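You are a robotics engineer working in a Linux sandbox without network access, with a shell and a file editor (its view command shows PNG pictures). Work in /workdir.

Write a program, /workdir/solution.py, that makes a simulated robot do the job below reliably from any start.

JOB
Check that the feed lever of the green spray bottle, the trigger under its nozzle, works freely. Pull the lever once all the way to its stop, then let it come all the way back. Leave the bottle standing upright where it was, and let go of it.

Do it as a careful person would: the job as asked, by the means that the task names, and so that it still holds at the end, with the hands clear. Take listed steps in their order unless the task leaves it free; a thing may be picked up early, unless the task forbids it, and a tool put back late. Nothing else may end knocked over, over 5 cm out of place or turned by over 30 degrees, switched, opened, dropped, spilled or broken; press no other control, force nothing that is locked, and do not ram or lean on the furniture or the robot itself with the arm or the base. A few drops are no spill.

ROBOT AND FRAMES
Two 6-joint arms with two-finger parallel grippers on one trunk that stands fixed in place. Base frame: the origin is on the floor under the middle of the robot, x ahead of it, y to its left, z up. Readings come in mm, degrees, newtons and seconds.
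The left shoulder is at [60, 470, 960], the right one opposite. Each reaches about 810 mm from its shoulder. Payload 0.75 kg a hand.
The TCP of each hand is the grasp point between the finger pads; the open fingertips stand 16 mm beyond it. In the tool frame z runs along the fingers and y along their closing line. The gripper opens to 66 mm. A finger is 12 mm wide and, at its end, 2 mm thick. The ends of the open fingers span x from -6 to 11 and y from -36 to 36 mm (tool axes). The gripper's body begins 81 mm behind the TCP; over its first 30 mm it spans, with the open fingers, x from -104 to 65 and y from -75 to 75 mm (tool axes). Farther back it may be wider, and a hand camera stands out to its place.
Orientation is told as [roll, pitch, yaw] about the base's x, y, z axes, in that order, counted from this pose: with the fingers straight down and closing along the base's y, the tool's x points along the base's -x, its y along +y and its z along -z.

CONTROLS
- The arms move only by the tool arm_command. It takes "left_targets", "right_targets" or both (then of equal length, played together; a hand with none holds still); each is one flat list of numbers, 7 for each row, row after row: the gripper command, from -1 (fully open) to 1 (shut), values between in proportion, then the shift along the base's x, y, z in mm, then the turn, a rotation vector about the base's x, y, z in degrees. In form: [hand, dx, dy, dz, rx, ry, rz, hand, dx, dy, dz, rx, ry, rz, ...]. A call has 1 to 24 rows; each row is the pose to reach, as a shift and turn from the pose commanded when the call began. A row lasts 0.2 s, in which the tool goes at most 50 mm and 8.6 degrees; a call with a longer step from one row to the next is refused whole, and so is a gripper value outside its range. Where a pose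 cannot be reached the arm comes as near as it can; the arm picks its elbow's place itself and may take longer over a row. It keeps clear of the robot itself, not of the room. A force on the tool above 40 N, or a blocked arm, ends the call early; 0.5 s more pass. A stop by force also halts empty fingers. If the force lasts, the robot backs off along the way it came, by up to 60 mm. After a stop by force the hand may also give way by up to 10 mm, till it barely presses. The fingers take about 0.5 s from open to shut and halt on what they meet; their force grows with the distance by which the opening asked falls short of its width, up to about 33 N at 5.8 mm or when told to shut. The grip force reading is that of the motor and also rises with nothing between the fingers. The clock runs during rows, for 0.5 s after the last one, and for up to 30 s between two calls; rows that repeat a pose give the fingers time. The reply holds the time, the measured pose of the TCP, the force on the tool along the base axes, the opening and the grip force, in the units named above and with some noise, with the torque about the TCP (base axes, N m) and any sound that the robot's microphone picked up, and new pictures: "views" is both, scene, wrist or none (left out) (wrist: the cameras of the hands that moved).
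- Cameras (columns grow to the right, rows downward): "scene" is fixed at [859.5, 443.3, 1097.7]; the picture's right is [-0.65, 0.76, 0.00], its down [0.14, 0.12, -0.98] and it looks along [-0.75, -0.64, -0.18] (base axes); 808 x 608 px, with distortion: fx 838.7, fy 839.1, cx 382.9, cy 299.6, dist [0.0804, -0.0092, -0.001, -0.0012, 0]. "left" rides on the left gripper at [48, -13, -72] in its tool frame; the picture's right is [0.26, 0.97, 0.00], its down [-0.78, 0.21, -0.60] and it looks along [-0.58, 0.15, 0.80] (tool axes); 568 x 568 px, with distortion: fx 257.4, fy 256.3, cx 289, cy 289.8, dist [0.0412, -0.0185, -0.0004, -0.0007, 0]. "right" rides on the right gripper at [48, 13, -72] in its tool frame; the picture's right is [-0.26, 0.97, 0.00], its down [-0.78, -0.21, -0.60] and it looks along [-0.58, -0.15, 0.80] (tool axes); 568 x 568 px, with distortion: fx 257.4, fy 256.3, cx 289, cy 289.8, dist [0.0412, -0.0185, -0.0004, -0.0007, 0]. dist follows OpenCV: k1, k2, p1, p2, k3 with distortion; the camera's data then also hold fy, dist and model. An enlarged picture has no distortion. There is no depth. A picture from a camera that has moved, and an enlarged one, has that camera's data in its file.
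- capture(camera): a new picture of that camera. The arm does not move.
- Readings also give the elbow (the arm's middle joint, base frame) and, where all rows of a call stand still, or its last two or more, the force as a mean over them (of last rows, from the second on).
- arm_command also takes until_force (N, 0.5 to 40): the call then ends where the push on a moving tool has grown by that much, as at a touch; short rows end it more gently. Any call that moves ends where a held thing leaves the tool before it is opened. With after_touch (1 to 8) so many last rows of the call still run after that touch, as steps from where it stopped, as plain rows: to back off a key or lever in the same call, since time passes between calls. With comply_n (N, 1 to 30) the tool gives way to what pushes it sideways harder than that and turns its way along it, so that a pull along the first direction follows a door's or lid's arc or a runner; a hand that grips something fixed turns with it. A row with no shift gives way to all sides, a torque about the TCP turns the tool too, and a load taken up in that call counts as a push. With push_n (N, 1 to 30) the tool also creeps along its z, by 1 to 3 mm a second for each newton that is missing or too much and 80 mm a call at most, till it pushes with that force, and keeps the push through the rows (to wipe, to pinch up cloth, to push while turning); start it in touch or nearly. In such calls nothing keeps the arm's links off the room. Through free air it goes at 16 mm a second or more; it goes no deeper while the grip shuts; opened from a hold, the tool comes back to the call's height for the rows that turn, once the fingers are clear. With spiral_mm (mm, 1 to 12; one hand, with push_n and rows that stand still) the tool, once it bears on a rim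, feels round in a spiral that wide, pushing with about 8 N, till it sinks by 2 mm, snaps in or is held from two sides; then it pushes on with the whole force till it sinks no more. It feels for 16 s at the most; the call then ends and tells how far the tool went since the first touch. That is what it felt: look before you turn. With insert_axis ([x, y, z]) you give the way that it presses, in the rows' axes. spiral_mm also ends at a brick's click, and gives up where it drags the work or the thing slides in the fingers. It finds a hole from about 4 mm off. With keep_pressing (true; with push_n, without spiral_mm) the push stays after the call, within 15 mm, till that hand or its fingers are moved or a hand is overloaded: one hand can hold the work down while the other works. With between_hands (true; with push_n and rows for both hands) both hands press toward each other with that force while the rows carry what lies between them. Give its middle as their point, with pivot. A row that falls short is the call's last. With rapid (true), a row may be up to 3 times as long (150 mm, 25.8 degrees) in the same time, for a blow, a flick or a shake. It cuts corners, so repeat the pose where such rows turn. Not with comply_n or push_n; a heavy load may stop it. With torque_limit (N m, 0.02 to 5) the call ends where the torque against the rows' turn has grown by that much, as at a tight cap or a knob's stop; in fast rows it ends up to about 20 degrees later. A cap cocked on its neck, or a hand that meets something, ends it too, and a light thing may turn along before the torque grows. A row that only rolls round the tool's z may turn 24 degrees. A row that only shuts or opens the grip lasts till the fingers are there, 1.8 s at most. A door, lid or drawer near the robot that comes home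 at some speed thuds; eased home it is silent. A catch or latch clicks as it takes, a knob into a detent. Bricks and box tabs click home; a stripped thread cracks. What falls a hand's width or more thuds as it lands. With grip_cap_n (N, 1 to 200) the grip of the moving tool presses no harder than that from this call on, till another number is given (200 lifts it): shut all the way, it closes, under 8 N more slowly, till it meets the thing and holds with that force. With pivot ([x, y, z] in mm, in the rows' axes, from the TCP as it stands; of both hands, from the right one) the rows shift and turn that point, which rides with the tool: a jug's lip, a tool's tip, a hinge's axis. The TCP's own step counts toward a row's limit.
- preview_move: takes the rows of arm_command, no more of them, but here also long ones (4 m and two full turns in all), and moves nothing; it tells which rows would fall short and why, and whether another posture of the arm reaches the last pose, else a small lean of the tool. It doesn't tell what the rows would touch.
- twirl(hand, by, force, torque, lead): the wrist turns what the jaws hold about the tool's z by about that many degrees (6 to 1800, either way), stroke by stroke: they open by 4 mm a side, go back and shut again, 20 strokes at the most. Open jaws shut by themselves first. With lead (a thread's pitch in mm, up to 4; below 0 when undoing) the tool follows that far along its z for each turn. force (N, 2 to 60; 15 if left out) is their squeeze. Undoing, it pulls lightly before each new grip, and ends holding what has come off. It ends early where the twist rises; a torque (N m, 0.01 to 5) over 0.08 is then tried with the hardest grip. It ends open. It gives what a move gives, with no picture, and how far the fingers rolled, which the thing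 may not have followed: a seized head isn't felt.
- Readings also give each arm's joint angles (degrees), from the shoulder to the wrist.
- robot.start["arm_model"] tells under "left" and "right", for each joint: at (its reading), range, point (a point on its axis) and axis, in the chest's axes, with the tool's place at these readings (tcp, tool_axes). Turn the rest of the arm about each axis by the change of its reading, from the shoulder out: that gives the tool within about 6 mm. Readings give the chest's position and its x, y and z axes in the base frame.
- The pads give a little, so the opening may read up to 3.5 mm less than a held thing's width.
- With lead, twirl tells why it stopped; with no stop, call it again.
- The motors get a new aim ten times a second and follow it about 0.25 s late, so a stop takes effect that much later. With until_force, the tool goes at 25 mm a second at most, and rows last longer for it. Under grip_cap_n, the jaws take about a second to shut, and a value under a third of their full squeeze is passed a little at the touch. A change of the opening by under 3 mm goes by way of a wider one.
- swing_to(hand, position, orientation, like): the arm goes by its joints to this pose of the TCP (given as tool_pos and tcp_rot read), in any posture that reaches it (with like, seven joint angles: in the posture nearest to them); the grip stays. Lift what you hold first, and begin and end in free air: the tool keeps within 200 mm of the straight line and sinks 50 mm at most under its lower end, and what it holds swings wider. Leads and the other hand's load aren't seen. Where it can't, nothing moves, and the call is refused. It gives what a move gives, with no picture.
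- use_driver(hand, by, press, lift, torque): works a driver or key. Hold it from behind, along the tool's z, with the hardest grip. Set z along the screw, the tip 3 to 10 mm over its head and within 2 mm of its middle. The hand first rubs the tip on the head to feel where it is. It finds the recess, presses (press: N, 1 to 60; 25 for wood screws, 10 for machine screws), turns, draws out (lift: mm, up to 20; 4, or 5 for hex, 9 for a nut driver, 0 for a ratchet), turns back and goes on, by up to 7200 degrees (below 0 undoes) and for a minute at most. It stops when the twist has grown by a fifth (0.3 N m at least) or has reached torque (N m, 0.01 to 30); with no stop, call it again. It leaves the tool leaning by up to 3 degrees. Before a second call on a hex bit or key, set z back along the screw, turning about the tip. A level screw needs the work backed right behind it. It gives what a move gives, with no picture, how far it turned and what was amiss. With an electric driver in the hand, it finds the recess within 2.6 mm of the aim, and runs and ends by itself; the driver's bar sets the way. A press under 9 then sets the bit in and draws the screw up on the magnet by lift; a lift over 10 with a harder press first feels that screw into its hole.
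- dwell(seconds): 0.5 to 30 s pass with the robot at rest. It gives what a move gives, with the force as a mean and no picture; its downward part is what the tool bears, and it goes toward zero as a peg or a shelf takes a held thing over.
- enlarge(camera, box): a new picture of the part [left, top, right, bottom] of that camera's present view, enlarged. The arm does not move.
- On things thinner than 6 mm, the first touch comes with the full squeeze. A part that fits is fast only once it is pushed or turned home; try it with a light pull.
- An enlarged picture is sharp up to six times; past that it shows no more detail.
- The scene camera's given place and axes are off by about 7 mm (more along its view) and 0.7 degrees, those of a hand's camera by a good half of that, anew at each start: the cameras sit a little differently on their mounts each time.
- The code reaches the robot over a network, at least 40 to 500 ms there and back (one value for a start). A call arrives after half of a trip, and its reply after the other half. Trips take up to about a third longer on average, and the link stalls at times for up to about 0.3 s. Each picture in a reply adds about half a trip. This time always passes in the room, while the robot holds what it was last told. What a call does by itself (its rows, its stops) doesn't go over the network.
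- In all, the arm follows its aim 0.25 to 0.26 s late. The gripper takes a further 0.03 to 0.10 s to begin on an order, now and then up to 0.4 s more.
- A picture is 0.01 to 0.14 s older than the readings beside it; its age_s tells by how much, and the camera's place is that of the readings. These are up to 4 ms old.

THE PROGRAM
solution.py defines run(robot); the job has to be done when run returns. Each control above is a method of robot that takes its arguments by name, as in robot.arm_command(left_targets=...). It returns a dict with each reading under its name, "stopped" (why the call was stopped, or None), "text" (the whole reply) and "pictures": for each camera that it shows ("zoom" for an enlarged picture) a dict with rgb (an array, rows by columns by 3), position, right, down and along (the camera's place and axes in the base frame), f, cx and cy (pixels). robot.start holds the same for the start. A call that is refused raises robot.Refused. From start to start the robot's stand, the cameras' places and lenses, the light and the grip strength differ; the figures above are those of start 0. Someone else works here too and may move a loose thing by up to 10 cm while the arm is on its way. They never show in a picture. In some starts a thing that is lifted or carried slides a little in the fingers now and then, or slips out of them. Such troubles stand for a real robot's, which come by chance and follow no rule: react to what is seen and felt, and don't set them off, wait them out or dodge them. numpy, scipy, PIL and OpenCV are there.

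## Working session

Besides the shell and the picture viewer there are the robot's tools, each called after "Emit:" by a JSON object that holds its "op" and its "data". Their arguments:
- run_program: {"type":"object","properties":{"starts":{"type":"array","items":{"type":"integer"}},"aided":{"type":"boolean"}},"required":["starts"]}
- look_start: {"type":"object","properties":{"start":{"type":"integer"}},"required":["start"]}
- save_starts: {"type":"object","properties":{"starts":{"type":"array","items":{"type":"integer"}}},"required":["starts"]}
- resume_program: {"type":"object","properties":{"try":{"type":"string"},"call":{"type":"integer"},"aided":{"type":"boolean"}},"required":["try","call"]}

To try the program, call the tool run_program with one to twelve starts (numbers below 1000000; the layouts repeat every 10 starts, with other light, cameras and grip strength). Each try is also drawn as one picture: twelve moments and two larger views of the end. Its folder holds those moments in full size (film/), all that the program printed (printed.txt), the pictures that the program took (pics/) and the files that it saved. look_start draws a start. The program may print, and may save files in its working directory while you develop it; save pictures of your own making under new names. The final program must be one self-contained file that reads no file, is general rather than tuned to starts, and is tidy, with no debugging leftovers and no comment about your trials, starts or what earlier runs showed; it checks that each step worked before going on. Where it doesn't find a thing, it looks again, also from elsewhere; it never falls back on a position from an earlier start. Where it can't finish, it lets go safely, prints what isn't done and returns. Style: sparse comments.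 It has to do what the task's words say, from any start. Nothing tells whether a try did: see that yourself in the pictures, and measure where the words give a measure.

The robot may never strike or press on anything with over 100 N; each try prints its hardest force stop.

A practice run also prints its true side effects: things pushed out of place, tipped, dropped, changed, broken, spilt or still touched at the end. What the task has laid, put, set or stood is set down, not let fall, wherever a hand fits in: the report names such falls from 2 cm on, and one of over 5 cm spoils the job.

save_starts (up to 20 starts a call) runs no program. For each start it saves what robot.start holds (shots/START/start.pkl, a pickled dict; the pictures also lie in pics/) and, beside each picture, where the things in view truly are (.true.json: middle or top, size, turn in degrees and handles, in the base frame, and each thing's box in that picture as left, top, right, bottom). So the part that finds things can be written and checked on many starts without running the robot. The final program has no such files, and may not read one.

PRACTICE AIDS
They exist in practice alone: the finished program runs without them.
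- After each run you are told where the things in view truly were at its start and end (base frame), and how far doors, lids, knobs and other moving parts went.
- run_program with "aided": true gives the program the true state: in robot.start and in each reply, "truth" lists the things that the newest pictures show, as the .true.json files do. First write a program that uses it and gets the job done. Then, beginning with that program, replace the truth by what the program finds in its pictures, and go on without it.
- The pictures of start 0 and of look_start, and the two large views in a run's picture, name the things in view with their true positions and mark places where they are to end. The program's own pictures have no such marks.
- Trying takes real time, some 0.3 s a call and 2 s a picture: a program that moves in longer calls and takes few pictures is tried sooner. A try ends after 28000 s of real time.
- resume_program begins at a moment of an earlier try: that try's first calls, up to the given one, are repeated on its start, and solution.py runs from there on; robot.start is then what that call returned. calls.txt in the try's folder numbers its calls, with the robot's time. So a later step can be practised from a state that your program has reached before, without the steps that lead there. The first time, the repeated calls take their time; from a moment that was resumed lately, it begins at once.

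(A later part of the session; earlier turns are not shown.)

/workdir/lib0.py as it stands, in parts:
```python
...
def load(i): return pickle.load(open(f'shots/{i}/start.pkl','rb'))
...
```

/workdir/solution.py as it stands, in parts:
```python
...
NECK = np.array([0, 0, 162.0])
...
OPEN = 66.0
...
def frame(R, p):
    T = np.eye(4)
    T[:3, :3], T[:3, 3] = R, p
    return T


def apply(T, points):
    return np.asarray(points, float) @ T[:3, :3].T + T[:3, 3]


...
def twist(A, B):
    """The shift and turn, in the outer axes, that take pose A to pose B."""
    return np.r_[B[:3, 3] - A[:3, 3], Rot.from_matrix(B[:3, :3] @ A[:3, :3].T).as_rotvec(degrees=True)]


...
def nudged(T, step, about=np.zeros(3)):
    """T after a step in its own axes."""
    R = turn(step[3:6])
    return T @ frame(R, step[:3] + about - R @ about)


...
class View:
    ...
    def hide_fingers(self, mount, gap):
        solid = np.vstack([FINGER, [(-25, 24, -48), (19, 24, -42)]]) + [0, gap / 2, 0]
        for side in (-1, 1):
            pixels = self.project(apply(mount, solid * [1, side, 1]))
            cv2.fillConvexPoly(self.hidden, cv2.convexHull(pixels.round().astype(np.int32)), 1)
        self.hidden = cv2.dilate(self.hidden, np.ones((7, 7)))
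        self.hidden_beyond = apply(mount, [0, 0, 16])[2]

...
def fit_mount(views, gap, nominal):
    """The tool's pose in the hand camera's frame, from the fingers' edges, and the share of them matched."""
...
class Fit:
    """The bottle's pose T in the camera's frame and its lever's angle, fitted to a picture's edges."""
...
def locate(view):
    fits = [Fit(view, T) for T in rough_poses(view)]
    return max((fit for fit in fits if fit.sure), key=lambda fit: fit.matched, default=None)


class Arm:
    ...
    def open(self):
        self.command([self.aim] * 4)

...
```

Emit:
{"op": "run_program", "data": {"starts": [20,21,22,23,24,25,26,27,28,29,30,31]}}

```text
start 20: the program ran to its end; ended at 66 s after 43 calls; force stops 0; side effects: none; picture: runs/016_start20/film.png
truly, at the start (base frame, mm): degreaser spray bottle trigger middle [549.0, 50.0, 960.0], turned to -0.0 degrees (shut 0.0, open 20.0); degreaser spray bottle middle [518.0, 50.0, 892.0], turned -180.0 degrees; wire brush middle [675.0, -69.0, 794.0], turned 83.0 degrees; sanding block middle [670.0, -330.0, 795.0], turned -98.0 degrees
truly, at the end (base frame, mm): degreaser spray bottle trigger middle [552.0, 51.0, 960.0], turned to -0.0 degrees (shut 0.0, open 20.0); degreaser spray bottle middle [521.0, 51.0, 892.0], turned -179.0 degrees; spanner middle [680.0, 220.0, 784.0], turned -84.0 degrees; wire brush middle [675.0, -69.0, 794.0], turned 83.0 degrees; steel test plate middle [450.0, 600.0, 783.0], turned -87.0 degrees; near left strap middle [877.0, 134.0, 805.0], turned to 0.0 degrees (shut 0.0, open 50.0); near left strap nut middle [892.0, 157.0, 812.0], turned -90.0 degrees; sanding block middle [670.0, -330.0, 795.0], turned -98.0 degrees
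truly, parts that move: degreaser spray bottle trigger turns from 0 (shut) to 20 (open) degrees: -0 at the start, -0 to 20 on the way, -0 at the end; near left strap turns from 0 (shut) to 50 (open) degrees: 0 at the start, 0 to 0 on the way, 0 at the end
Done: the lever went to its stop and came all the way back; the bottle stands in its place.

start 21: the program ran to its end; ended at 71 s after 51 calls; force stops 0; side effects: none; picture: runs/016_start21/film.png
truly, at the start (base frame, mm): degreaser spray bottle trigger middle [549.0, 0.0, 960.0], turned to -0.0 degrees (shut 0.0, open 20.0); degreaser spray bottle middle [518.0, 0.0, 892.0], turned -180.0 degrees; spanner middle [680.0, 170.0, 784.0], turned -84.0 degrees
truly, at the end (base frame, mm): degreaser spray bottle trigger middle [551.0, 1.0, 960.0], turned to -0.0 degrees (shut 0.0, open 20.0); spanner middle [680.0, 170.0, 784.0], turned -84.0 degrees; degreaser spray bottle middle [521.0, 1.0, 892.0], turned -180.0 degrees; wire brush middle [675.0, -119.0, 794.0], turned 83.0 degrees; near left strap middle [877.0, 84.0, 805.0], turned to 0.0 degrees (shut 0.0, open 50.0)
truly, parts that move: degreaser spray bottle trigger turns from 0 (shut) to 20 (open) degrees: -0 at the start, -0 to 20 on the way, -0 at the end; near left strap turns from 0 (shut) to 50 (open) degrees: 0 at the start, 0 to 0 on the way, 0 at the end
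Done: the lever went to its stop and came all the way back; the bottle stands in its place.

start 22: the program ran to its end; ended at 73 s after 49 calls; force stops 0; side effects: none; picture: runs/016_start22/film.png
truly, at the start (base frame, mm): degreaser spray bottle trigger middle [599.0, 0.0, 960.0], turned to -0.0 degrees (shut 0.0, open 20.0); degreaser spray bottle middle [568.0, 0.0, 892.0], turned 180.0 degrees; spanner middle [730.0, 170.0, 784.0], turned -84.0 degrees; steel test plate middle [500.0, 550.0, 783.0], turned -87.0 degrees
truly, at the end (base frame, mm): degreaser spray bottle trigger middle [601.0, 1.0, 960.0], turned to -0.0 degrees (shut 0.0, open 20.0); degreaser spray bottle middle [571.0, 1.0, 892.0], turned -179.0 degrees; spanner middle [730.0, 170.0, 784.0], turned -84.0 degrees; wire brush middle [725.0, -119.0, 794.0], turned 83.0 degrees; steel test plate middle [500.0, 550.0, 783.0], turned -87.0 degrees; near left strap middle [927.0, 84.0, 805.0], turned to 0.0 degrees (shut 0.0, open 50.0); near left strap nut middle [942.0, 107.0, 812.0], turned -90.0 degrees
truly, parts that move: degreaser spray bottle trigger turns from 0 (shut) to 20 (open) degrees: -0 at the start, -0 to 20 on the way, -0 at the end; near left strap turns from 0 (shut) to 50 (open) degrees: 0 at the start, 0 to 0 on the way, 0 at the end
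Done: the lever went to its stop and came all the way back; the bottle stands in its place.

start 23: the program ran to its end; ended at 69 s after 49 calls; force stops 0; side effects: none; picture: runs/016_start23/film.png
truly, at the start (base frame, mm): degreaser spray bottle trigger middle [549.0, 50.0, 960.0], turned to -0.0 degrees (shut 0.0, open 20.0); degreaser spray bottle middle [518.0, 50.0, 892.0], turned -180.0 degrees; wire brush middle [675.0, -69.0, 794.0], turned 83.0 degrees; sanding block middle [670.0, -330.0, 795.0], turned -98.0 degrees; spanner middle [680.0, 220.0, 784.0], turned -84.0 degrees
truly, at the end (base frame, mm): degreaser spray bottle trigger middle [554.0, 51.0, 960.0], turned to -0.0 degrees (shut 0.0, open 20.0); spanner middle [680.0, 220.0, 784.0], turned -84.0 degrees; degreaser spray bottle middle [523.0, 51.0, 892.0], turned -179.0 degrees; wire brush middle [675.0, -69.0, 794.0], turned 83.0 degrees; near left strap middle [877.0, 134.0, 805.0], turned to 0.0 degrees (shut 0.0, open 50.0); sanding block middle [670.0, -330.0, 795.0], turned -98.0 degrees
truly, parts that move: degreaser spray bottle trigger turns from 0 (shut) to 20 (open) degrees: -0 at the start, -0 to 20 on the way, -0 at the end; near left strap turns from 0 (shut) to 50 (open) degrees: 0 at the start, 0 to 0 on the way, 0 at the end
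Done: the lever went to its stop and came all the way back; the bottle stands in its place.

start 24: the program ran to its end; ended at 74 s after 51 calls; force stops 0; side effects: none; picture: runs/016_start24/film.png
truly, at the start (base frame, mm): degreaser spray bottle trigger middle [549.0, 0.0, 960.0], turned to -0.0 degrees (shut 0.0, open 20.0); degreaser spray bottle middle [518.0, 0.0, 892.0], turned 180.0 degrees; wire brush middle [675.0, -119.0, 794.0], turned 83.0 degrees; sanding block middle [670.0, -380.0, 795.0], turned -98.0 degrees
truly, at the end (base frame, mm): degreaser spray bottle trigger middle [559.0, 1.0, 960.0], turned to -0.0 degrees (shut 0.0, open 20.0); spanner middle [680.0, 170.0, 784.0], turned -84.0 degrees; degreaser spray bottle middle [528.0, 0.0, 892.0], turned -179.0 degrees; wire brush middle [675.0, -119.0, 794.0], turned 83.0 degrees; near left strap middle [877.0, 84.0, 805.0], turned to 0.0 degrees (shut 0.0, open 50.0); sanding block middle [670.0, -380.0, 795.0], turned -98.0 degrees
truly, parts that move: degreaser spray bottle trigger turns from 0 (shut) to 20 (open) degrees: -0 at the start, -0 to 20 on the way, -0 at the end; near left strap turns from 0 (shut) to 50 (open) degrees: 0 at the start, 0 to 0 on the way, 0 at the end
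Done: the lever went to its stop and came all the way back; the bottle stands in its place.

start 25: the program ran to its end; ended at 77 s after 57 calls; force stops 0; side effects: none; picture: runs/016_start25/film.png
truly, at the start (base frame, mm): degreaser spray bottle trigger middle [599.0, 0.0, 960.0], turned to -0.0 degrees (shut 0.0, open 20.0); degreaser spray bottle middle [568.0, 0.0, 892.0], turned -180.0 degrees
truly, at the end (base frame, mm): degreaser spray bottle trigger middle [604.0, 1.0, 960.0], turned to -0.0 degrees (shut 0.0, open 20.0); spanner middle [730.0, 170.0, 784.0], turned -84.0 degrees; degreaser spray bottle middle [573.0, 1.0, 892.0], turned -179.0 degrees; wire brush middle [725.0, -119.0, 794.0], turned 83.0 degrees; near left strap middle [927.0, 84.0, 805.0], turned to 0.0 degrees (shut 0.0, open 50.0)
truly, parts that move: degreaser spray bottle trigger turns from 0 (shut) to 20 (open) degrees: -0 at the start, -0 to 20 on the way, -0 at the end; near left strap turns from 0 (shut) to 50 (open) degrees: 0 at the start, 0 to 0 on the way, 0 at the end
Done: the lever went to its stop and came all the way back; the bottle stands in its place.

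start 26: the program ran to its end; ended at 67 s after 55 calls; force stops 0; side effects: none; picture: runs/016_start26/film.png
truly, at the start (base frame, mm): degreaser spray bottle trigger middle [549.0, 50.0, 960.0], turned to -0.0 degrees (shut 0.0, open 20.0); degreaser spray bottle middle [519.0, 50.0, 892.0], turned 180.0 degrees; spanner middle [680.0, 220.0, 784.0], turned -84.0 degrees; wire brush middle [675.0, -69.0, 794.0], turned 83.0 degrees; steel test plate middle [450.0, 600.0, 783.0], turned -87.0 degrees
truly, at the end (base frame, mm): degreaser spray bottle trigger middle [553.0, 51.0, 960.0], turned to -0.0 degrees (shut 0.0, open 20.0); degreaser spray bottle middle [522.0, 51.0, 892.0], turned -179.0 degrees; spanner middle [680.0, 220.0, 784.0], turned -84.0 degrees; wire brush middle [675.0, -69.0, 794.0], turned 83.0 degrees; near left strap middle [877.0, 134.0, 805.0], turned to 0.0 degrees (shut 0.0, open 50.0)
truly, parts that move: degreaser spray bottle trigger turns from 0 (shut) to 20 (open) degrees: -0 at the start, -0 to 20 on the way, -0 at the end; near left strap turns from 0 (shut) to 50 (open) degrees: 0 at the start, 0 to 0 on the way, 0 at the end
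Done: the lever went to its stop and came all the way back; the bottle stands in its place.

start 27: the program ran to its end; ended at 57 s after 45 calls; force stops 0; side effects: none; picture: runs/016_start27/film.png
truly, at the start (base frame, mm): degreaser spray bottle trigger middle [549.0, 0.0, 960.0], turned to -0.0 degrees (shut 0.0, open 20.0); degreaser spray bottle middle [518.0, 0.0, 892.0], turned 180.0 degrees; wire brush middle [675.0, -119.0, 794.0], turned 83.0 degrees
truly, at the end (base frame, mm): degreaser spray bottle trigger middle [552.0, 1.0, 960.0], turned to -0.0 degrees (shut 0.0, open 20.0); degreaser spray bottle middle [521.0, 1.0, 892.0], turned -179.0 degrees; spanner middle [680.0, 170.0, 784.0], turned -84.0 degrees; wire brush middle [675.0, -119.0, 794.0], turned 83.0 degrees; near left strap middle [877.0, 84.0, 805.0], turned to 0.0 degrees (shut 0.0, open 50.0)
truly, parts that move: degreaser spray bottle trigger turns from 0 (shut) to 20 (open) degrees: -0 at the start, -0 to 20 on the way, -0 at the end; near left strap turns from 0 (shut) to 50 (open) degrees: 0 at the start, 0 to 0 on the way, 0 at the end
Done: the lever went to its stop and came all the way back; the bottle stands in its place.

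start 28: the program ran to its end; ended at 65 s after 49 calls; force stops 0; side effects: none; picture: runs/016_start28/film.png
truly, at the start (base frame, mm): degreaser spray bottle trigger middle [599.0, 0.0, 960.0], turned to -0.0 degrees (shut 0.0, open 20.0); degreaser spray bottle middle [568.0, 0.0, 892.0], turned -180.0 degrees
truly, at the end (base frame, mm): degreaser spray bottle trigger middle [602.0, 2.0, 960.0], turned to -0.0 degrees (shut 0.0, open 20.0); degreaser spray bottle middle [571.0, 1.0, 892.0], turned -179.0 degrees; spanner middle [730.0, 170.0, 784.0], turned -84.0 degrees; wire brush middle [725.0, -119.0, 794.0], turned 83.0 degrees; near left strap middle [927.0, 84.0, 805.0], turned to 0.0 degrees (shut 0.0, open 50.0)
truly, parts that move: degreaser spray bottle trigger turns from 0 (shut) to 20 (open) degrees: -0 at the start, -0 to 20 on the way, -0 at the end; near left strap turns from 0 (shut) to 50 (open) degrees: 0 at the start, 0 to 0 on the way, 0 at the end
Done: the lever went to its stop and came all the way back; the bottle stands in its place.

start 29: the program ran to its end; ended at 67 s after 43 calls; force stops 0; side effects: none; picture: runs/016_start29/film.png
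truly, at the start (base frame, mm): degreaser spray bottle trigger middle [549.0, 50.0, 960.0], turned to -0.0 degrees (shut 0.0, open 20.0); degreaser spray bottle middle [518.0, 50.0, 892.0], turned -180.0 degrees; wire brush middle [675.0, -69.0, 794.0], turned 83.0 degrees; spanner middle [680.0, 220.0, 784.0], turned -84.0 degrees; sanding block middle [670.0, -330.0, 795.0], turned -98.0 degrees
truly, at the end (base frame, mm): degreaser spray bottle trigger middle [552.0, 50.0, 960.0], turned to -0.0 degrees (shut 0.0, open 20.0); spanner middle [680.0, 220.0, 784.0], turned -84.0 degrees; degreaser spray bottle middle [521.0, 50.0, 892.0], turned -179.0 degrees; wire brush middle [675.0, -69.0, 794.0], turned 83.0 degrees; steel test plate middle [450.0, 600.0, 783.0], turned -87.0 degrees; near left strap middle [877.0, 134.0, 805.0], turned to 0.0 degrees (shut 0.0, open 50.0); near left strap nut middle [892.0, 157.0, 812.0], turned -90.0 degrees; sanding block middle [670.0, -330.0, 795.0], turned -98.0 degrees
truly, parts that move: degreaser spray bottle trigger turns from 0 (shut) to 20 (open) degrees: -0 at the start, -0 to 20 on the way, -0 at the end; near left strap turns from 0 (shut) to 50 (open) degrees: 0 at the start, 0 to 0 on the way, 0 at the end
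Done: the lever went to its stop and came all the way back; the bottle stands in its place.

start 30: the program ran to its end; ended at 66 s after 47 calls; force stops 0; side effects: none; picture: runs/016_start30/film.png
truly, at the start (base frame, mm): degreaser spray bottle trigger middle [549.0, 50.0, 960.0], turned to -0.0 degrees (shut 0.0, open 20.0); degreaser spray bottle middle [519.0, 50.0, 892.0], turned 180.0 degrees; spanner middle [680.0, 220.0, 784.0], turned -84.0 degrees
truly, at the end (base frame, mm): degreaser spray bottle trigger middle [551.0, 51.0, 960.0], turned to -0.0 degrees (shut 0.0, open 20.0); degreaser spray bottle middle [521.0, 51.0, 892.0], turned -180.0 degrees; spanner middle [680.0, 220.0, 784.0], turned -84.0 degrees; wire brush middle [675.0, -69.0, 794.0], turned 83.0 degrees; near left strap middle [877.0, 134.0, 805.0], turned to 0.0 degrees (shut 0.0, open 50.0)
truly, parts that move: degreaser spray bottle trigger turns from 0 (shut) to 20 (open) degrees: -0 at the start, -0 to 20 on the way, -0 at the end; near left strap turns from 0 (shut) to 50 (open) degrees: 0 at the start, 0 to 0 on the way, 0 at the end
Done: the lever went to its stop and came all the way back; the bottle stands in its place.

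start 31: the program ran to its end; ended at 63 s after 49 calls; force stops 0; side effects: none; picture: runs/016_start31/film.png
truly, at the start (base frame, mm): degreaser spray bottle trigger middle [549.0, 0.0, 960.0], turned to -0.0 degrees (shut 0.0, open 20.0); degreaser spray bottle middle [518.0, 0.0, 892.0], turned -180.0 degrees; spanner middle [680.0, 170.0, 784.0], turned -84.0 degrees
truly, at the end (base frame, mm): degreaser spray bottle trigger middle [551.0, 1.0, 960.0], turned to -0.0 degrees (shut 0.0, open 20.0); degreaser spray bottle middle [520.0, 1.0, 892.0], turned -180.0 degrees; spanner middle [680.0, 170.0, 784.0], turned -84.0 degrees; wire brush middle [675.0, -119.0, 794.0], turned 83.0 degrees; near left strap middle [877.0, 84.0, 805.0], turned to 0.0 degrees (shut 0.0, open 50.0)
truly, parts that move: degreaser spray bottle trigger turns from 0 (shut) to 20 (open) degrees: -0 at the start, -0 to 20 on the way, -0 at the end; near left strap turns from 0 (shut) to 50 (open) degrees: 0 at the start, 0 to 0 on the way, 0 at the end
Done: the lever went to its stop and came all the way back; the bottle stands in its place.
```

View /workdir/runs/016_start24/film.png

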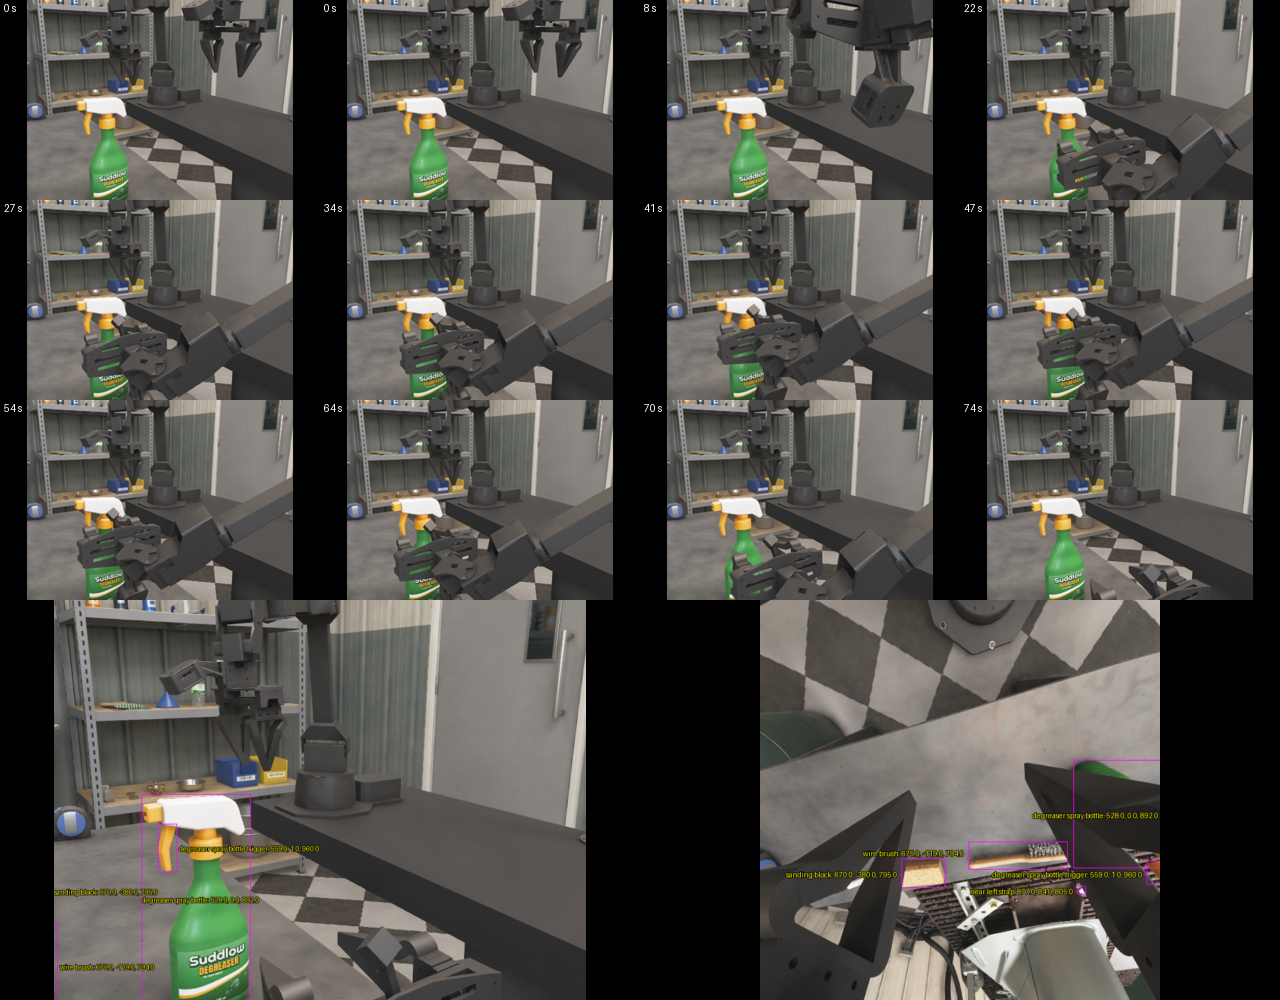

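Emit:
{"op": "run_program", "data": {"starts": [1032,2533,4034,7735,10036,31337,55538,123439,250040,499941,777742,999943]}}

```text
start 1032: the program ran to its end; ended at 63 s after 53 calls; force stops 0; side effects: none; picture: runs/017_start1032/film.png
truly, at the start (base frame, mm): degreaser spray bottle trigger middle [599.0, 0.0, 960.0], turned to -0.0 degrees (shut 0.0, open 20.0); degreaser spray bottle middle [568.0, 0.0, 892.0], turned 180.0 degrees; wire brush middle [725.0, -119.0, 794.0], turned 83.0 degrees
truly, at the end (base frame, mm): degreaser spray bottle trigger middle [602.0, 1.0, 960.0], turned to -0.0 degrees (shut 0.0, open 20.0); spanner middle [730.0, 170.0, 784.0], turned -84.0 degrees; degreaser spray bottle middle [571.0, 1.0, 892.0], turned -179.0 degrees; wire brush middle [725.0, -119.0, 794.0], turned 83.0 degrees; near left strap middle [927.0, 84.0, 805.0], turned to 0.0 degrees (shut 0.0, open 50.0)
truly, parts that move: degreaser spray bottle trigger turns from 0 (shut) to 20 (open) degrees: -0 at the start, -0 to 20 on the way, -0 at the end; near left strap turns from 0 (shut) to 50 (open) degrees: 0 at the start, 0 to 0 on the way, 0 at the end
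Done: the lever went to its stop and came all the way back; the bottle stands in its place.

start 2533: the program ran to its end; ended at 89 s after 61 calls; force stops 0; side effects: none; picture: runs/017_start2533/film.png
truly, at the start (base frame, mm): degreaser spray bottle trigger middle [549.0, 50.0, 960.0], turned to -0.0 degrees (shut 0.0, open 20.0); degreaser spray bottle middle [519.0, 50.0, 892.0], turned 180.0 degrees; spanner middle [680.0, 220.0, 784.0], turned -84.0 degrees
truly, at the end (base frame, mm): degreaser spray bottle trigger middle [552.0, 51.0, 960.0], turned to -0.0 degrees (shut 0.0, open 20.0); degreaser spray bottle middle [521.0, 50.0, 892.0], turned -179.0 degrees; spanner middle [680.0, 220.0, 784.0], turned -84.0 degrees; wire brush middle [675.0, -69.0, 794.0], turned 83.0 degrees; near left strap middle [877.0, 134.0, 805.0], turned to 0.0 degrees (shut 0.0, open 50.0); near left strap nut middle [892.0, 157.0, 812.0], turned -90.0 degrees
truly, parts that move: degreaser spray bottle trigger turns from 0 (shut) to 20 (open) degrees: -0 at the start, -0 to 20 on the way, -0 at the end; near left strap turns from 0 (shut) to 50 (open) degrees: 0 at the start, 0 to 0 on the way, 0 at the end
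Done: the lever went to its stop and came all the way back; the bottle stands in its place.

start 4034: the program ran to its end; ended at 61 s after 45 calls; force stops 0; side effects: none; picture: runs/017_start4034/film.png
truly, at the start (base frame, mm): degreaser spray bottle trigger middle [549.0, 0.0, 960.0], turned to -0.0 degrees (shut 0.0, open 20.0); degreaser spray bottle middle [518.0, 0.0, 892.0], turned 180.0 degrees
truly, at the end (base frame, mm): degreaser spray bottle trigger middle [551.0, 1.0, 960.0], turned to -0.0 degrees (shut 0.0, open 20.0); degreaser spray bottle middle [521.0, 1.0, 892.0], turned -179.0 degrees; spanner middle [680.0, 170.0, 784.0], turned -84.0 degrees; wire brush middle [675.0, -119.0, 794.0], turned 83.0 degrees; steel test plate middle [450.0, 550.0, 783.0], turned -87.0 degrees; near left strap middle [877.0, 84.0, 805.0], turned to 0.0 degrees (shut 0.0, open 50.0)
truly, parts that move: degreaser spray bottle trigger turns from 0 (shut) to 20 (open) degrees: -0 at the start, -0 to 20 on the way, -0 at the end; near left strap turns from 0 (shut) to 50 (open) degrees: 0 at the start, 0 to 0 on the way, 0 at the end
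Done: the lever went to its stop and came all the way back; the bottle stands in its place.

start 7735: the program ran to its end; ended at 61 s after 51 calls; force stops 0; side effects: none; picture: runs/017_start7735/film.png
truly, at the start (base frame, mm): degreaser spray bottle trigger middle [599.0, 0.0, 960.0], turned to -0.0 degrees (shut 0.0, open 20.0); degreaser spray bottle middle [568.0, 0.0, 892.0], turned 180.0 degrees
truly, at the end (base frame, mm): degreaser spray bottle trigger middle [603.0, 1.0, 960.0], turned to -0.0 degrees (shut 0.0, open 20.0); degreaser spray bottle middle [573.0, 1.0, 892.0], turned -179.0 degrees; spanner middle [730.0, 170.0, 784.0], turned -84.0 degrees; wire brush middle [725.0, -119.0, 794.0], turned 83.0 degrees; near left strap middle [927.0, 84.0, 805.0], turned to 0.0 degrees (shut 0.0, open 50.0); near left strap nut middle [942.0, 107.0, 812.0], turned -90.0 degrees
truly, parts that move: degreaser spray bottle trigger turns from 0 (shut) to 20 (open) degrees: -0 at the start, -0 to 20 on the way, -0 at the end; near left strap turns from 0 (shut) to 50 (open) degrees: 0 at the start, 0 to 0 on the way, 0 at the end
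Done: the lever went to its stop and came all the way back; the bottle stands in its place.

start 10036: the program ran to its end; ended at 66 s after 47 calls; force stops 0; side effects: none; picture: runs/017_start10036/film.png
truly, at the start (base frame, mm): degreaser spray bottle trigger middle [549.0, 50.0, 960.0], turned to -0.0 degrees (shut 0.0, open 20.0); degreaser spray bottle middle [518.0, 50.0, 892.0], turned -180.0 degrees
truly, at the end (base frame, mm): degreaser spray bottle trigger middle [553.0, 51.0, 960.0], turned to -0.0 degrees (shut 0.0, open 20.0); degreaser spray bottle middle [522.0, 50.0, 892.0], turned -180.0 degrees; spanner middle [680.0, 220.0, 784.0], turned -84.0 degrees; wire brush middle [675.0, -69.0, 794.0], turned 83.0 degrees; steel test plate middle [450.0, 600.0, 783.0], turned -87.0 degrees; near left strap middle [877.0, 134.0, 805.0], turned to 0.0 degrees (shut 0.0, open 50.0); near left strap nut middle [892.0, 157.0, 812.0], turned -90.0 degrees
truly, parts that move: degreaser spray bottle trigger turns from 0 (shut) to 20 (open) degrees: -0 at the start, -0 to 20 on the way, -0 at the end; near left strap turns from 0 (shut) to 50 (open) degrees: 0 at the start, 0 to 0 on the way, 0 at the end
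Done: the lever went to its stop and came all the way back; the bottle stands in its place.

start 31337: the program ran to its end; ended at 73 s after 49 calls; force stops 0; side effects: none; picture: runs/017_start31337/film.png
truly, at the start (base frame, mm): degreaser spray bottle trigger middle [549.0, 0.0, 960.0], turned to -0.0 degrees (shut 0.0, open 20.0); degreaser spray bottle middle [518.0, 0.0, 892.0], turned -180.0 degrees; wire brush middle [675.0, -119.0, 794.0], turned 83.0 degrees; spanner middle [680.0, 170.0, 784.0], turned -84.0 degrees
truly, at the end (base frame, mm): degreaser spray bottle trigger middle [550.0, 0.0, 960.0], turned to -0.0 degrees (shut 0.0, open 20.0); degreaser spray bottle middle [519.0, 0.0, 892.0], turned -180.0 degrees; spanner middle [680.0, 170.0, 784.0], turned -84.0 degrees; wire brush middle [675.0, -119.0, 794.0], turned 83.0 degrees; near left strap middle [877.0, 84.0, 805.0], turned to 0.0 degrees (shut 0.0, open 50.0)
truly, parts that move: degreaser spray bottle trigger turns from 0 (shut) to 20 (open) degrees: -0 at the start, -0 to 20 on the way, -0 at the end; near left strap turns from 0 (shut) to 50 (open) degrees: 0 at the start, 0 to 0 on the way, 0 at the end
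Done: the lever went to its stop and came all the way back; the bottle stands in its place.

start 55538: the program ran to its end; ended at 60 s after 51 calls; force stops 0; side effects: none; picture: runs/017_start55538/film.png
truly, at the start (base frame, mm): degreaser spray bottle trigger middle [599.0, 0.0, 960.0], turned to -0.0 degrees (shut 0.0, open 20.0); degreaser spray bottle middle [568.0, 0.0, 892.0], turned 180.0 degrees
truly, at the end (base frame, mm): degreaser spray bottle trigger middle [602.0, 0.0, 960.0], turned to -0.0 degrees (shut 0.0, open 20.0); spanner middle [730.0, 170.0, 784.0], turned -84.0 degrees; degreaser spray bottle middle [571.0, 0.0, 892.0], turned -180.0 degrees; wire brush middle [725.0, -119.0, 794.0], turned 83.0 degrees; near left strap middle [927.0, 84.0, 805.0], turned to 0.0 degrees (shut 0.0, open 50.0)
truly, parts that move: degreaser spray bottle trigger turns from 0 (shut) to 20 (open) degrees: -0 at the start, -0 to 20 on the way, -0 at the end; near left strap turns from 0 (shut) to 50 (open) degrees: 0 at the start, 0 to 0 on the way, 0 at the end
Done: the lever went to its stop and came all the way back; the bottle stands in its place.

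start 123439: the program ran to its end; ended at 57 s after 43 calls; force stops 0; side effects: none; picture: runs/017_start123439/film.png
truly, at the start (base frame, mm): degreaser spray bottle trigger middle [549.0, 50.0, 960.0], turned to -0.0 degrees (shut 0.0, open 20.0); degreaser spray bottle middle [518.0, 50.0, 892.0], turned -180.0 degrees; wire brush middle [675.0, -69.0, 794.0], turned 83.0 degrees
truly, at the end (base frame, mm): degreaser spray bottle trigger middle [552.0, 51.0, 960.0], turned to -0.0 degrees (shut 0.0, open 20.0); spanner middle [680.0, 220.0, 784.0], turned -84.0 degrees; degreaser spray bottle middle [521.0, 50.0, 892.0], turned -179.0 degrees; wire brush middle [675.0, -69.0, 794.0], turned 83.0 degrees; near left strap middle [877.0, 134.0, 805.0], turned to 0.0 degrees (shut 0.0, open 50.0)
truly, parts that move: degreaser spray bottle trigger turns from 0 (shut) to 20 (open) degrees: -0 at the start, -0 to 20 on the way, -0 at the end; near left strap turns from 0 (shut) to 50 (open) degrees: 0 at the start, 0 to 0 on the way, 0 at the end
Done: the lever went to its stop and came all the way back; the bottle stands in its place.

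start 250040: the program ran to its end; ended at 60 s after 49 calls; force stops 0; side effects: none; picture: runs/017_start250040/film.png
truly, at the start (base frame, mm): degreaser spray bottle trigger middle [549.0, 50.0, 960.0], turned to -0.0 degrees (shut 0.0, open 20.0); degreaser spray bottle middle [519.0, 50.0, 892.0], turned 180.0 degrees; spanner middle [680.0, 220.0, 784.0], turned -84.0 degrees; steel test plate middle [450.0, 600.0, 783.0], turned -87.0 degrees
truly, at the end (base frame, mm): degreaser spray bottle trigger middle [551.0, 50.0, 960.0], turned to -0.0 degrees (shut 0.0, open 20.0); degreaser spray bottle middle [520.0, 50.0, 892.0], turned -179.0 degrees; spanner middle [680.0, 220.0, 784.0], turned -84.0 degrees; wire brush middle [675.0, -69.0, 794.0], turned 83.0 degrees; near left strap middle [877.0, 134.0, 805.0], turned to 0.0 degrees (shut 0.0, open 50.0)
truly, parts that move: degreaser spray bottle trigger turns from 0 (shut) to 20 (open) degrees: -0 at the start, -0 to 20 on the way, -0 at the end; near left strap turns from 0 (shut) to 50 (open) degrees: 0 at the start, 0 to 0 on the way, 0 at the end
Done: the lever went to its stop and came all the way back; the bottle stands in its place.

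start 499941: the program ran to its end; ended at 61 s after 45 calls; force stops 0; side effects: none; picture: runs/017_start499941/film.png
truly, at the start (base frame, mm): degreaser spray bottle trigger middle [549.0, 0.0, 960.0], turned to -0.0 degrees (shut 0.0, open 20.0); degreaser spray bottle middle [518.0, 0.0, 892.0], turned 180.0 degrees; wire brush middle [675.0, -119.0, 794.0], turned 83.0 degrees; sanding block middle [670.0, -380.0, 795.0], turned -98.0 degrees
truly, at the end (base frame, mm): degreaser spray bottle trigger middle [551.0, 1.0, 960.0], turned to -0.0 degrees (shut 0.0, open 20.0); degreaser spray bottle middle [520.0, 1.0, 892.0], turned -180.0 degrees; spanner middle [680.0, 170.0, 784.0], turned -84.0 degrees; wire brush middle [675.0, -119.0, 794.0], turned 83.0 degrees; near left strap middle [877.0, 84.0, 805.0], turned to 0.0 degrees (shut 0.0, open 50.0); sanding block middle [670.0, -380.0, 795.0], turned -98.0 degrees
truly, parts that move: degreaser spray bottle trigger turns from 0 (shut) to 20 (open) degrees: -0 at the start, -0 to 20 on the way, -0 at the end; near left strap turns from 0 (shut) to 50 (open) degrees: 0 at the start, 0 to 0 on the way, 0 at the end
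Done: the lever went to its stop and came all the way back; the bottle stands in its place.

start 777742: the program ran to its end; ended at 64 s after 43 calls; force stops 0; side effects: none; picture: runs/017_start777742/film.png
truly, at the start (base frame, mm): degreaser spray bottle trigger middle [599.0, 0.0, 960.0], turned to -0.0 degrees (shut 0.0, open 20.0); degreaser spray bottle middle [568.0, 0.0, 892.0], turned 180.0 degrees; spanner middle [730.0, 170.0, 784.0], turned -84.0 degrees; wire brush middle [725.0, -119.0, 794.0], turned 83.0 degrees; steel test plate middle [500.0, 550.0, 783.0], turned -87.0 degrees
truly, at the end (base frame, mm): degreaser spray bottle trigger middle [600.0, 1.0, 960.0], turned to -0.0 degrees (shut 0.0, open 20.0); degreaser spray bottle middle [569.0, 0.0, 892.0], turned -180.0 degrees; spanner middle [730.0, 170.0, 784.0], turned -84.0 degrees; wire brush middle [725.0, -119.0, 794.0], turned 83.0 degrees; steel test plate middle [500.0, 550.0, 783.0], turned -87.0 degrees; near left strap middle [927.0, 84.0, 805.0], turned to 0.0 degrees (shut 0.0, open 50.0); near left strap nut middle [942.0, 107.0, 812.0], turned -90.0 degrees
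truly, parts that move: degreaser spray bottle trigger turns from 0 (shut) to 20 (open) degrees: -0 at the start, -0 to 20 on the way, -0 at the end; near left strap turns from 0 (shut) to 50 (open) degrees: 0 at the start, 0 to 0 on the way, 0 at the end
Done: the lever went to its stop and came all the way back; the bottle stands in its place.

start 999943: the program ran to its end; ended at 57 s after 47 calls; force stops 0; side effects: none; picture: runs/017_start999943/film.png
truly, at the start (base frame, mm): degreaser spray bottle trigger middle [549.0, 50.0, 960.0], turned to -0.0 degrees (shut 0.0, open 20.0); degreaser spray bottle middle [519.0, 50.0, 892.0], turned 180.0 degrees; spanner middle [680.0, 220.0, 784.0], turned -84.0 degrees
truly, at the end (base frame, mm): degreaser spray bottle trigger middle [551.0, 51.0, 960.0], turned to -0.0 degrees (shut 0.0, open 20.0); degreaser spray bottle middle [521.0, 50.0, 892.0], turned -180.0 degrees; spanner middle [680.0, 220.0, 784.0], turned -84.0 degrees; wire brush middle [675.0, -69.0, 794.0], turned 83.0 degrees; steel test plate middle [450.0, 600.0, 783.0], turned -87.0 degrees; near left strap middle [877.0, 134.0, 805.0], turned to 0.0 degrees (shut 0.0, open 50.0)
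truly, parts that move: degreaser spray bottle trigger turns from 0 (shut) to 20 (open) degrees: -0 at the start, -0 to 20 on the way, -0 at the end; near left strap turns from 0 (shut) to 50 (open) degrees: 0 at the start, 0 to 0 on the way, 0 at the end
Done: the lever went to its stop and came all the way back; the bottle stands in its place.
```

```bash
cd /workdir && cat > t7.py <<'EOF'
import pickle, sys, numpy as np
from multiprocessing import Pool
from solution import *
def one(d):
    rng = np.random.default_rng(len(d))
    log = pickle.load(open(d + '/log.pkl', 'rb'))
    hand = [(last, r) for last, r in log if 'left' in r['pictures']]
    v0 = View(hand[0][1]['pictures']['left'])
    last = hand[0][0]
    R = Rot.from_euler('xyz', last['left_tcp_rot'], degrees=True).as_matrix()
    mount, _ = fit_mount([v0], OPEN, inv(v0.pose) @ frame(R @ np.diag([-1., 1, -1]), last['left_tool_pos']))
    out = []
    for last, r in hand[2:8]:
        v = View(r['pictures']['left']); v.hide_fingers(mount, last['left_finger_gap'])
        ref = locate(v)
        if ref is None:
            out.append('nolocate'); continue
        for _ in range(25):
            a, m = rng.uniform(0, 2 * np.pi), rng.choice([6, 12, 20, 35, 60, 100])
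            f = Fit(v, nudged(ref.T, np.array([m * np.cos(a), m * np.sin(a), 0, 0, 0, rng.uniform(-15, 15)])))
            err = norm(apply(f.T, NECK) - apply(ref.T, NECK)), norm(twist(f.T, ref.T)[3:])
            out.append('unsure' if not f.sure else 'right' if err[0] < 3 and err[1] < 4 else f'WRONG {d} m{m} {err[0]:.1f}mm {err[1]:.1f}deg q{f.quality:.2f} range {norm(apply(ref.T, NECK)):.0f}')
    return out
if __name__ == '__main__':
    import collections
    with Pool(4) as p: res = sum(p.map(one, [f'runs/012_start{s}' for s in (15, 16, 17, 18, 19)] + ['runs/015_start0', 'runs/015_start8', 'runs/015_start11']), [])
    for k, n in collections.Counter(res).most_common(): print(n, k)
EOF
OMP_NUM_THREADS=1 timeout 550 python3 t7.py
```

```text
799 unsure
401 right
```

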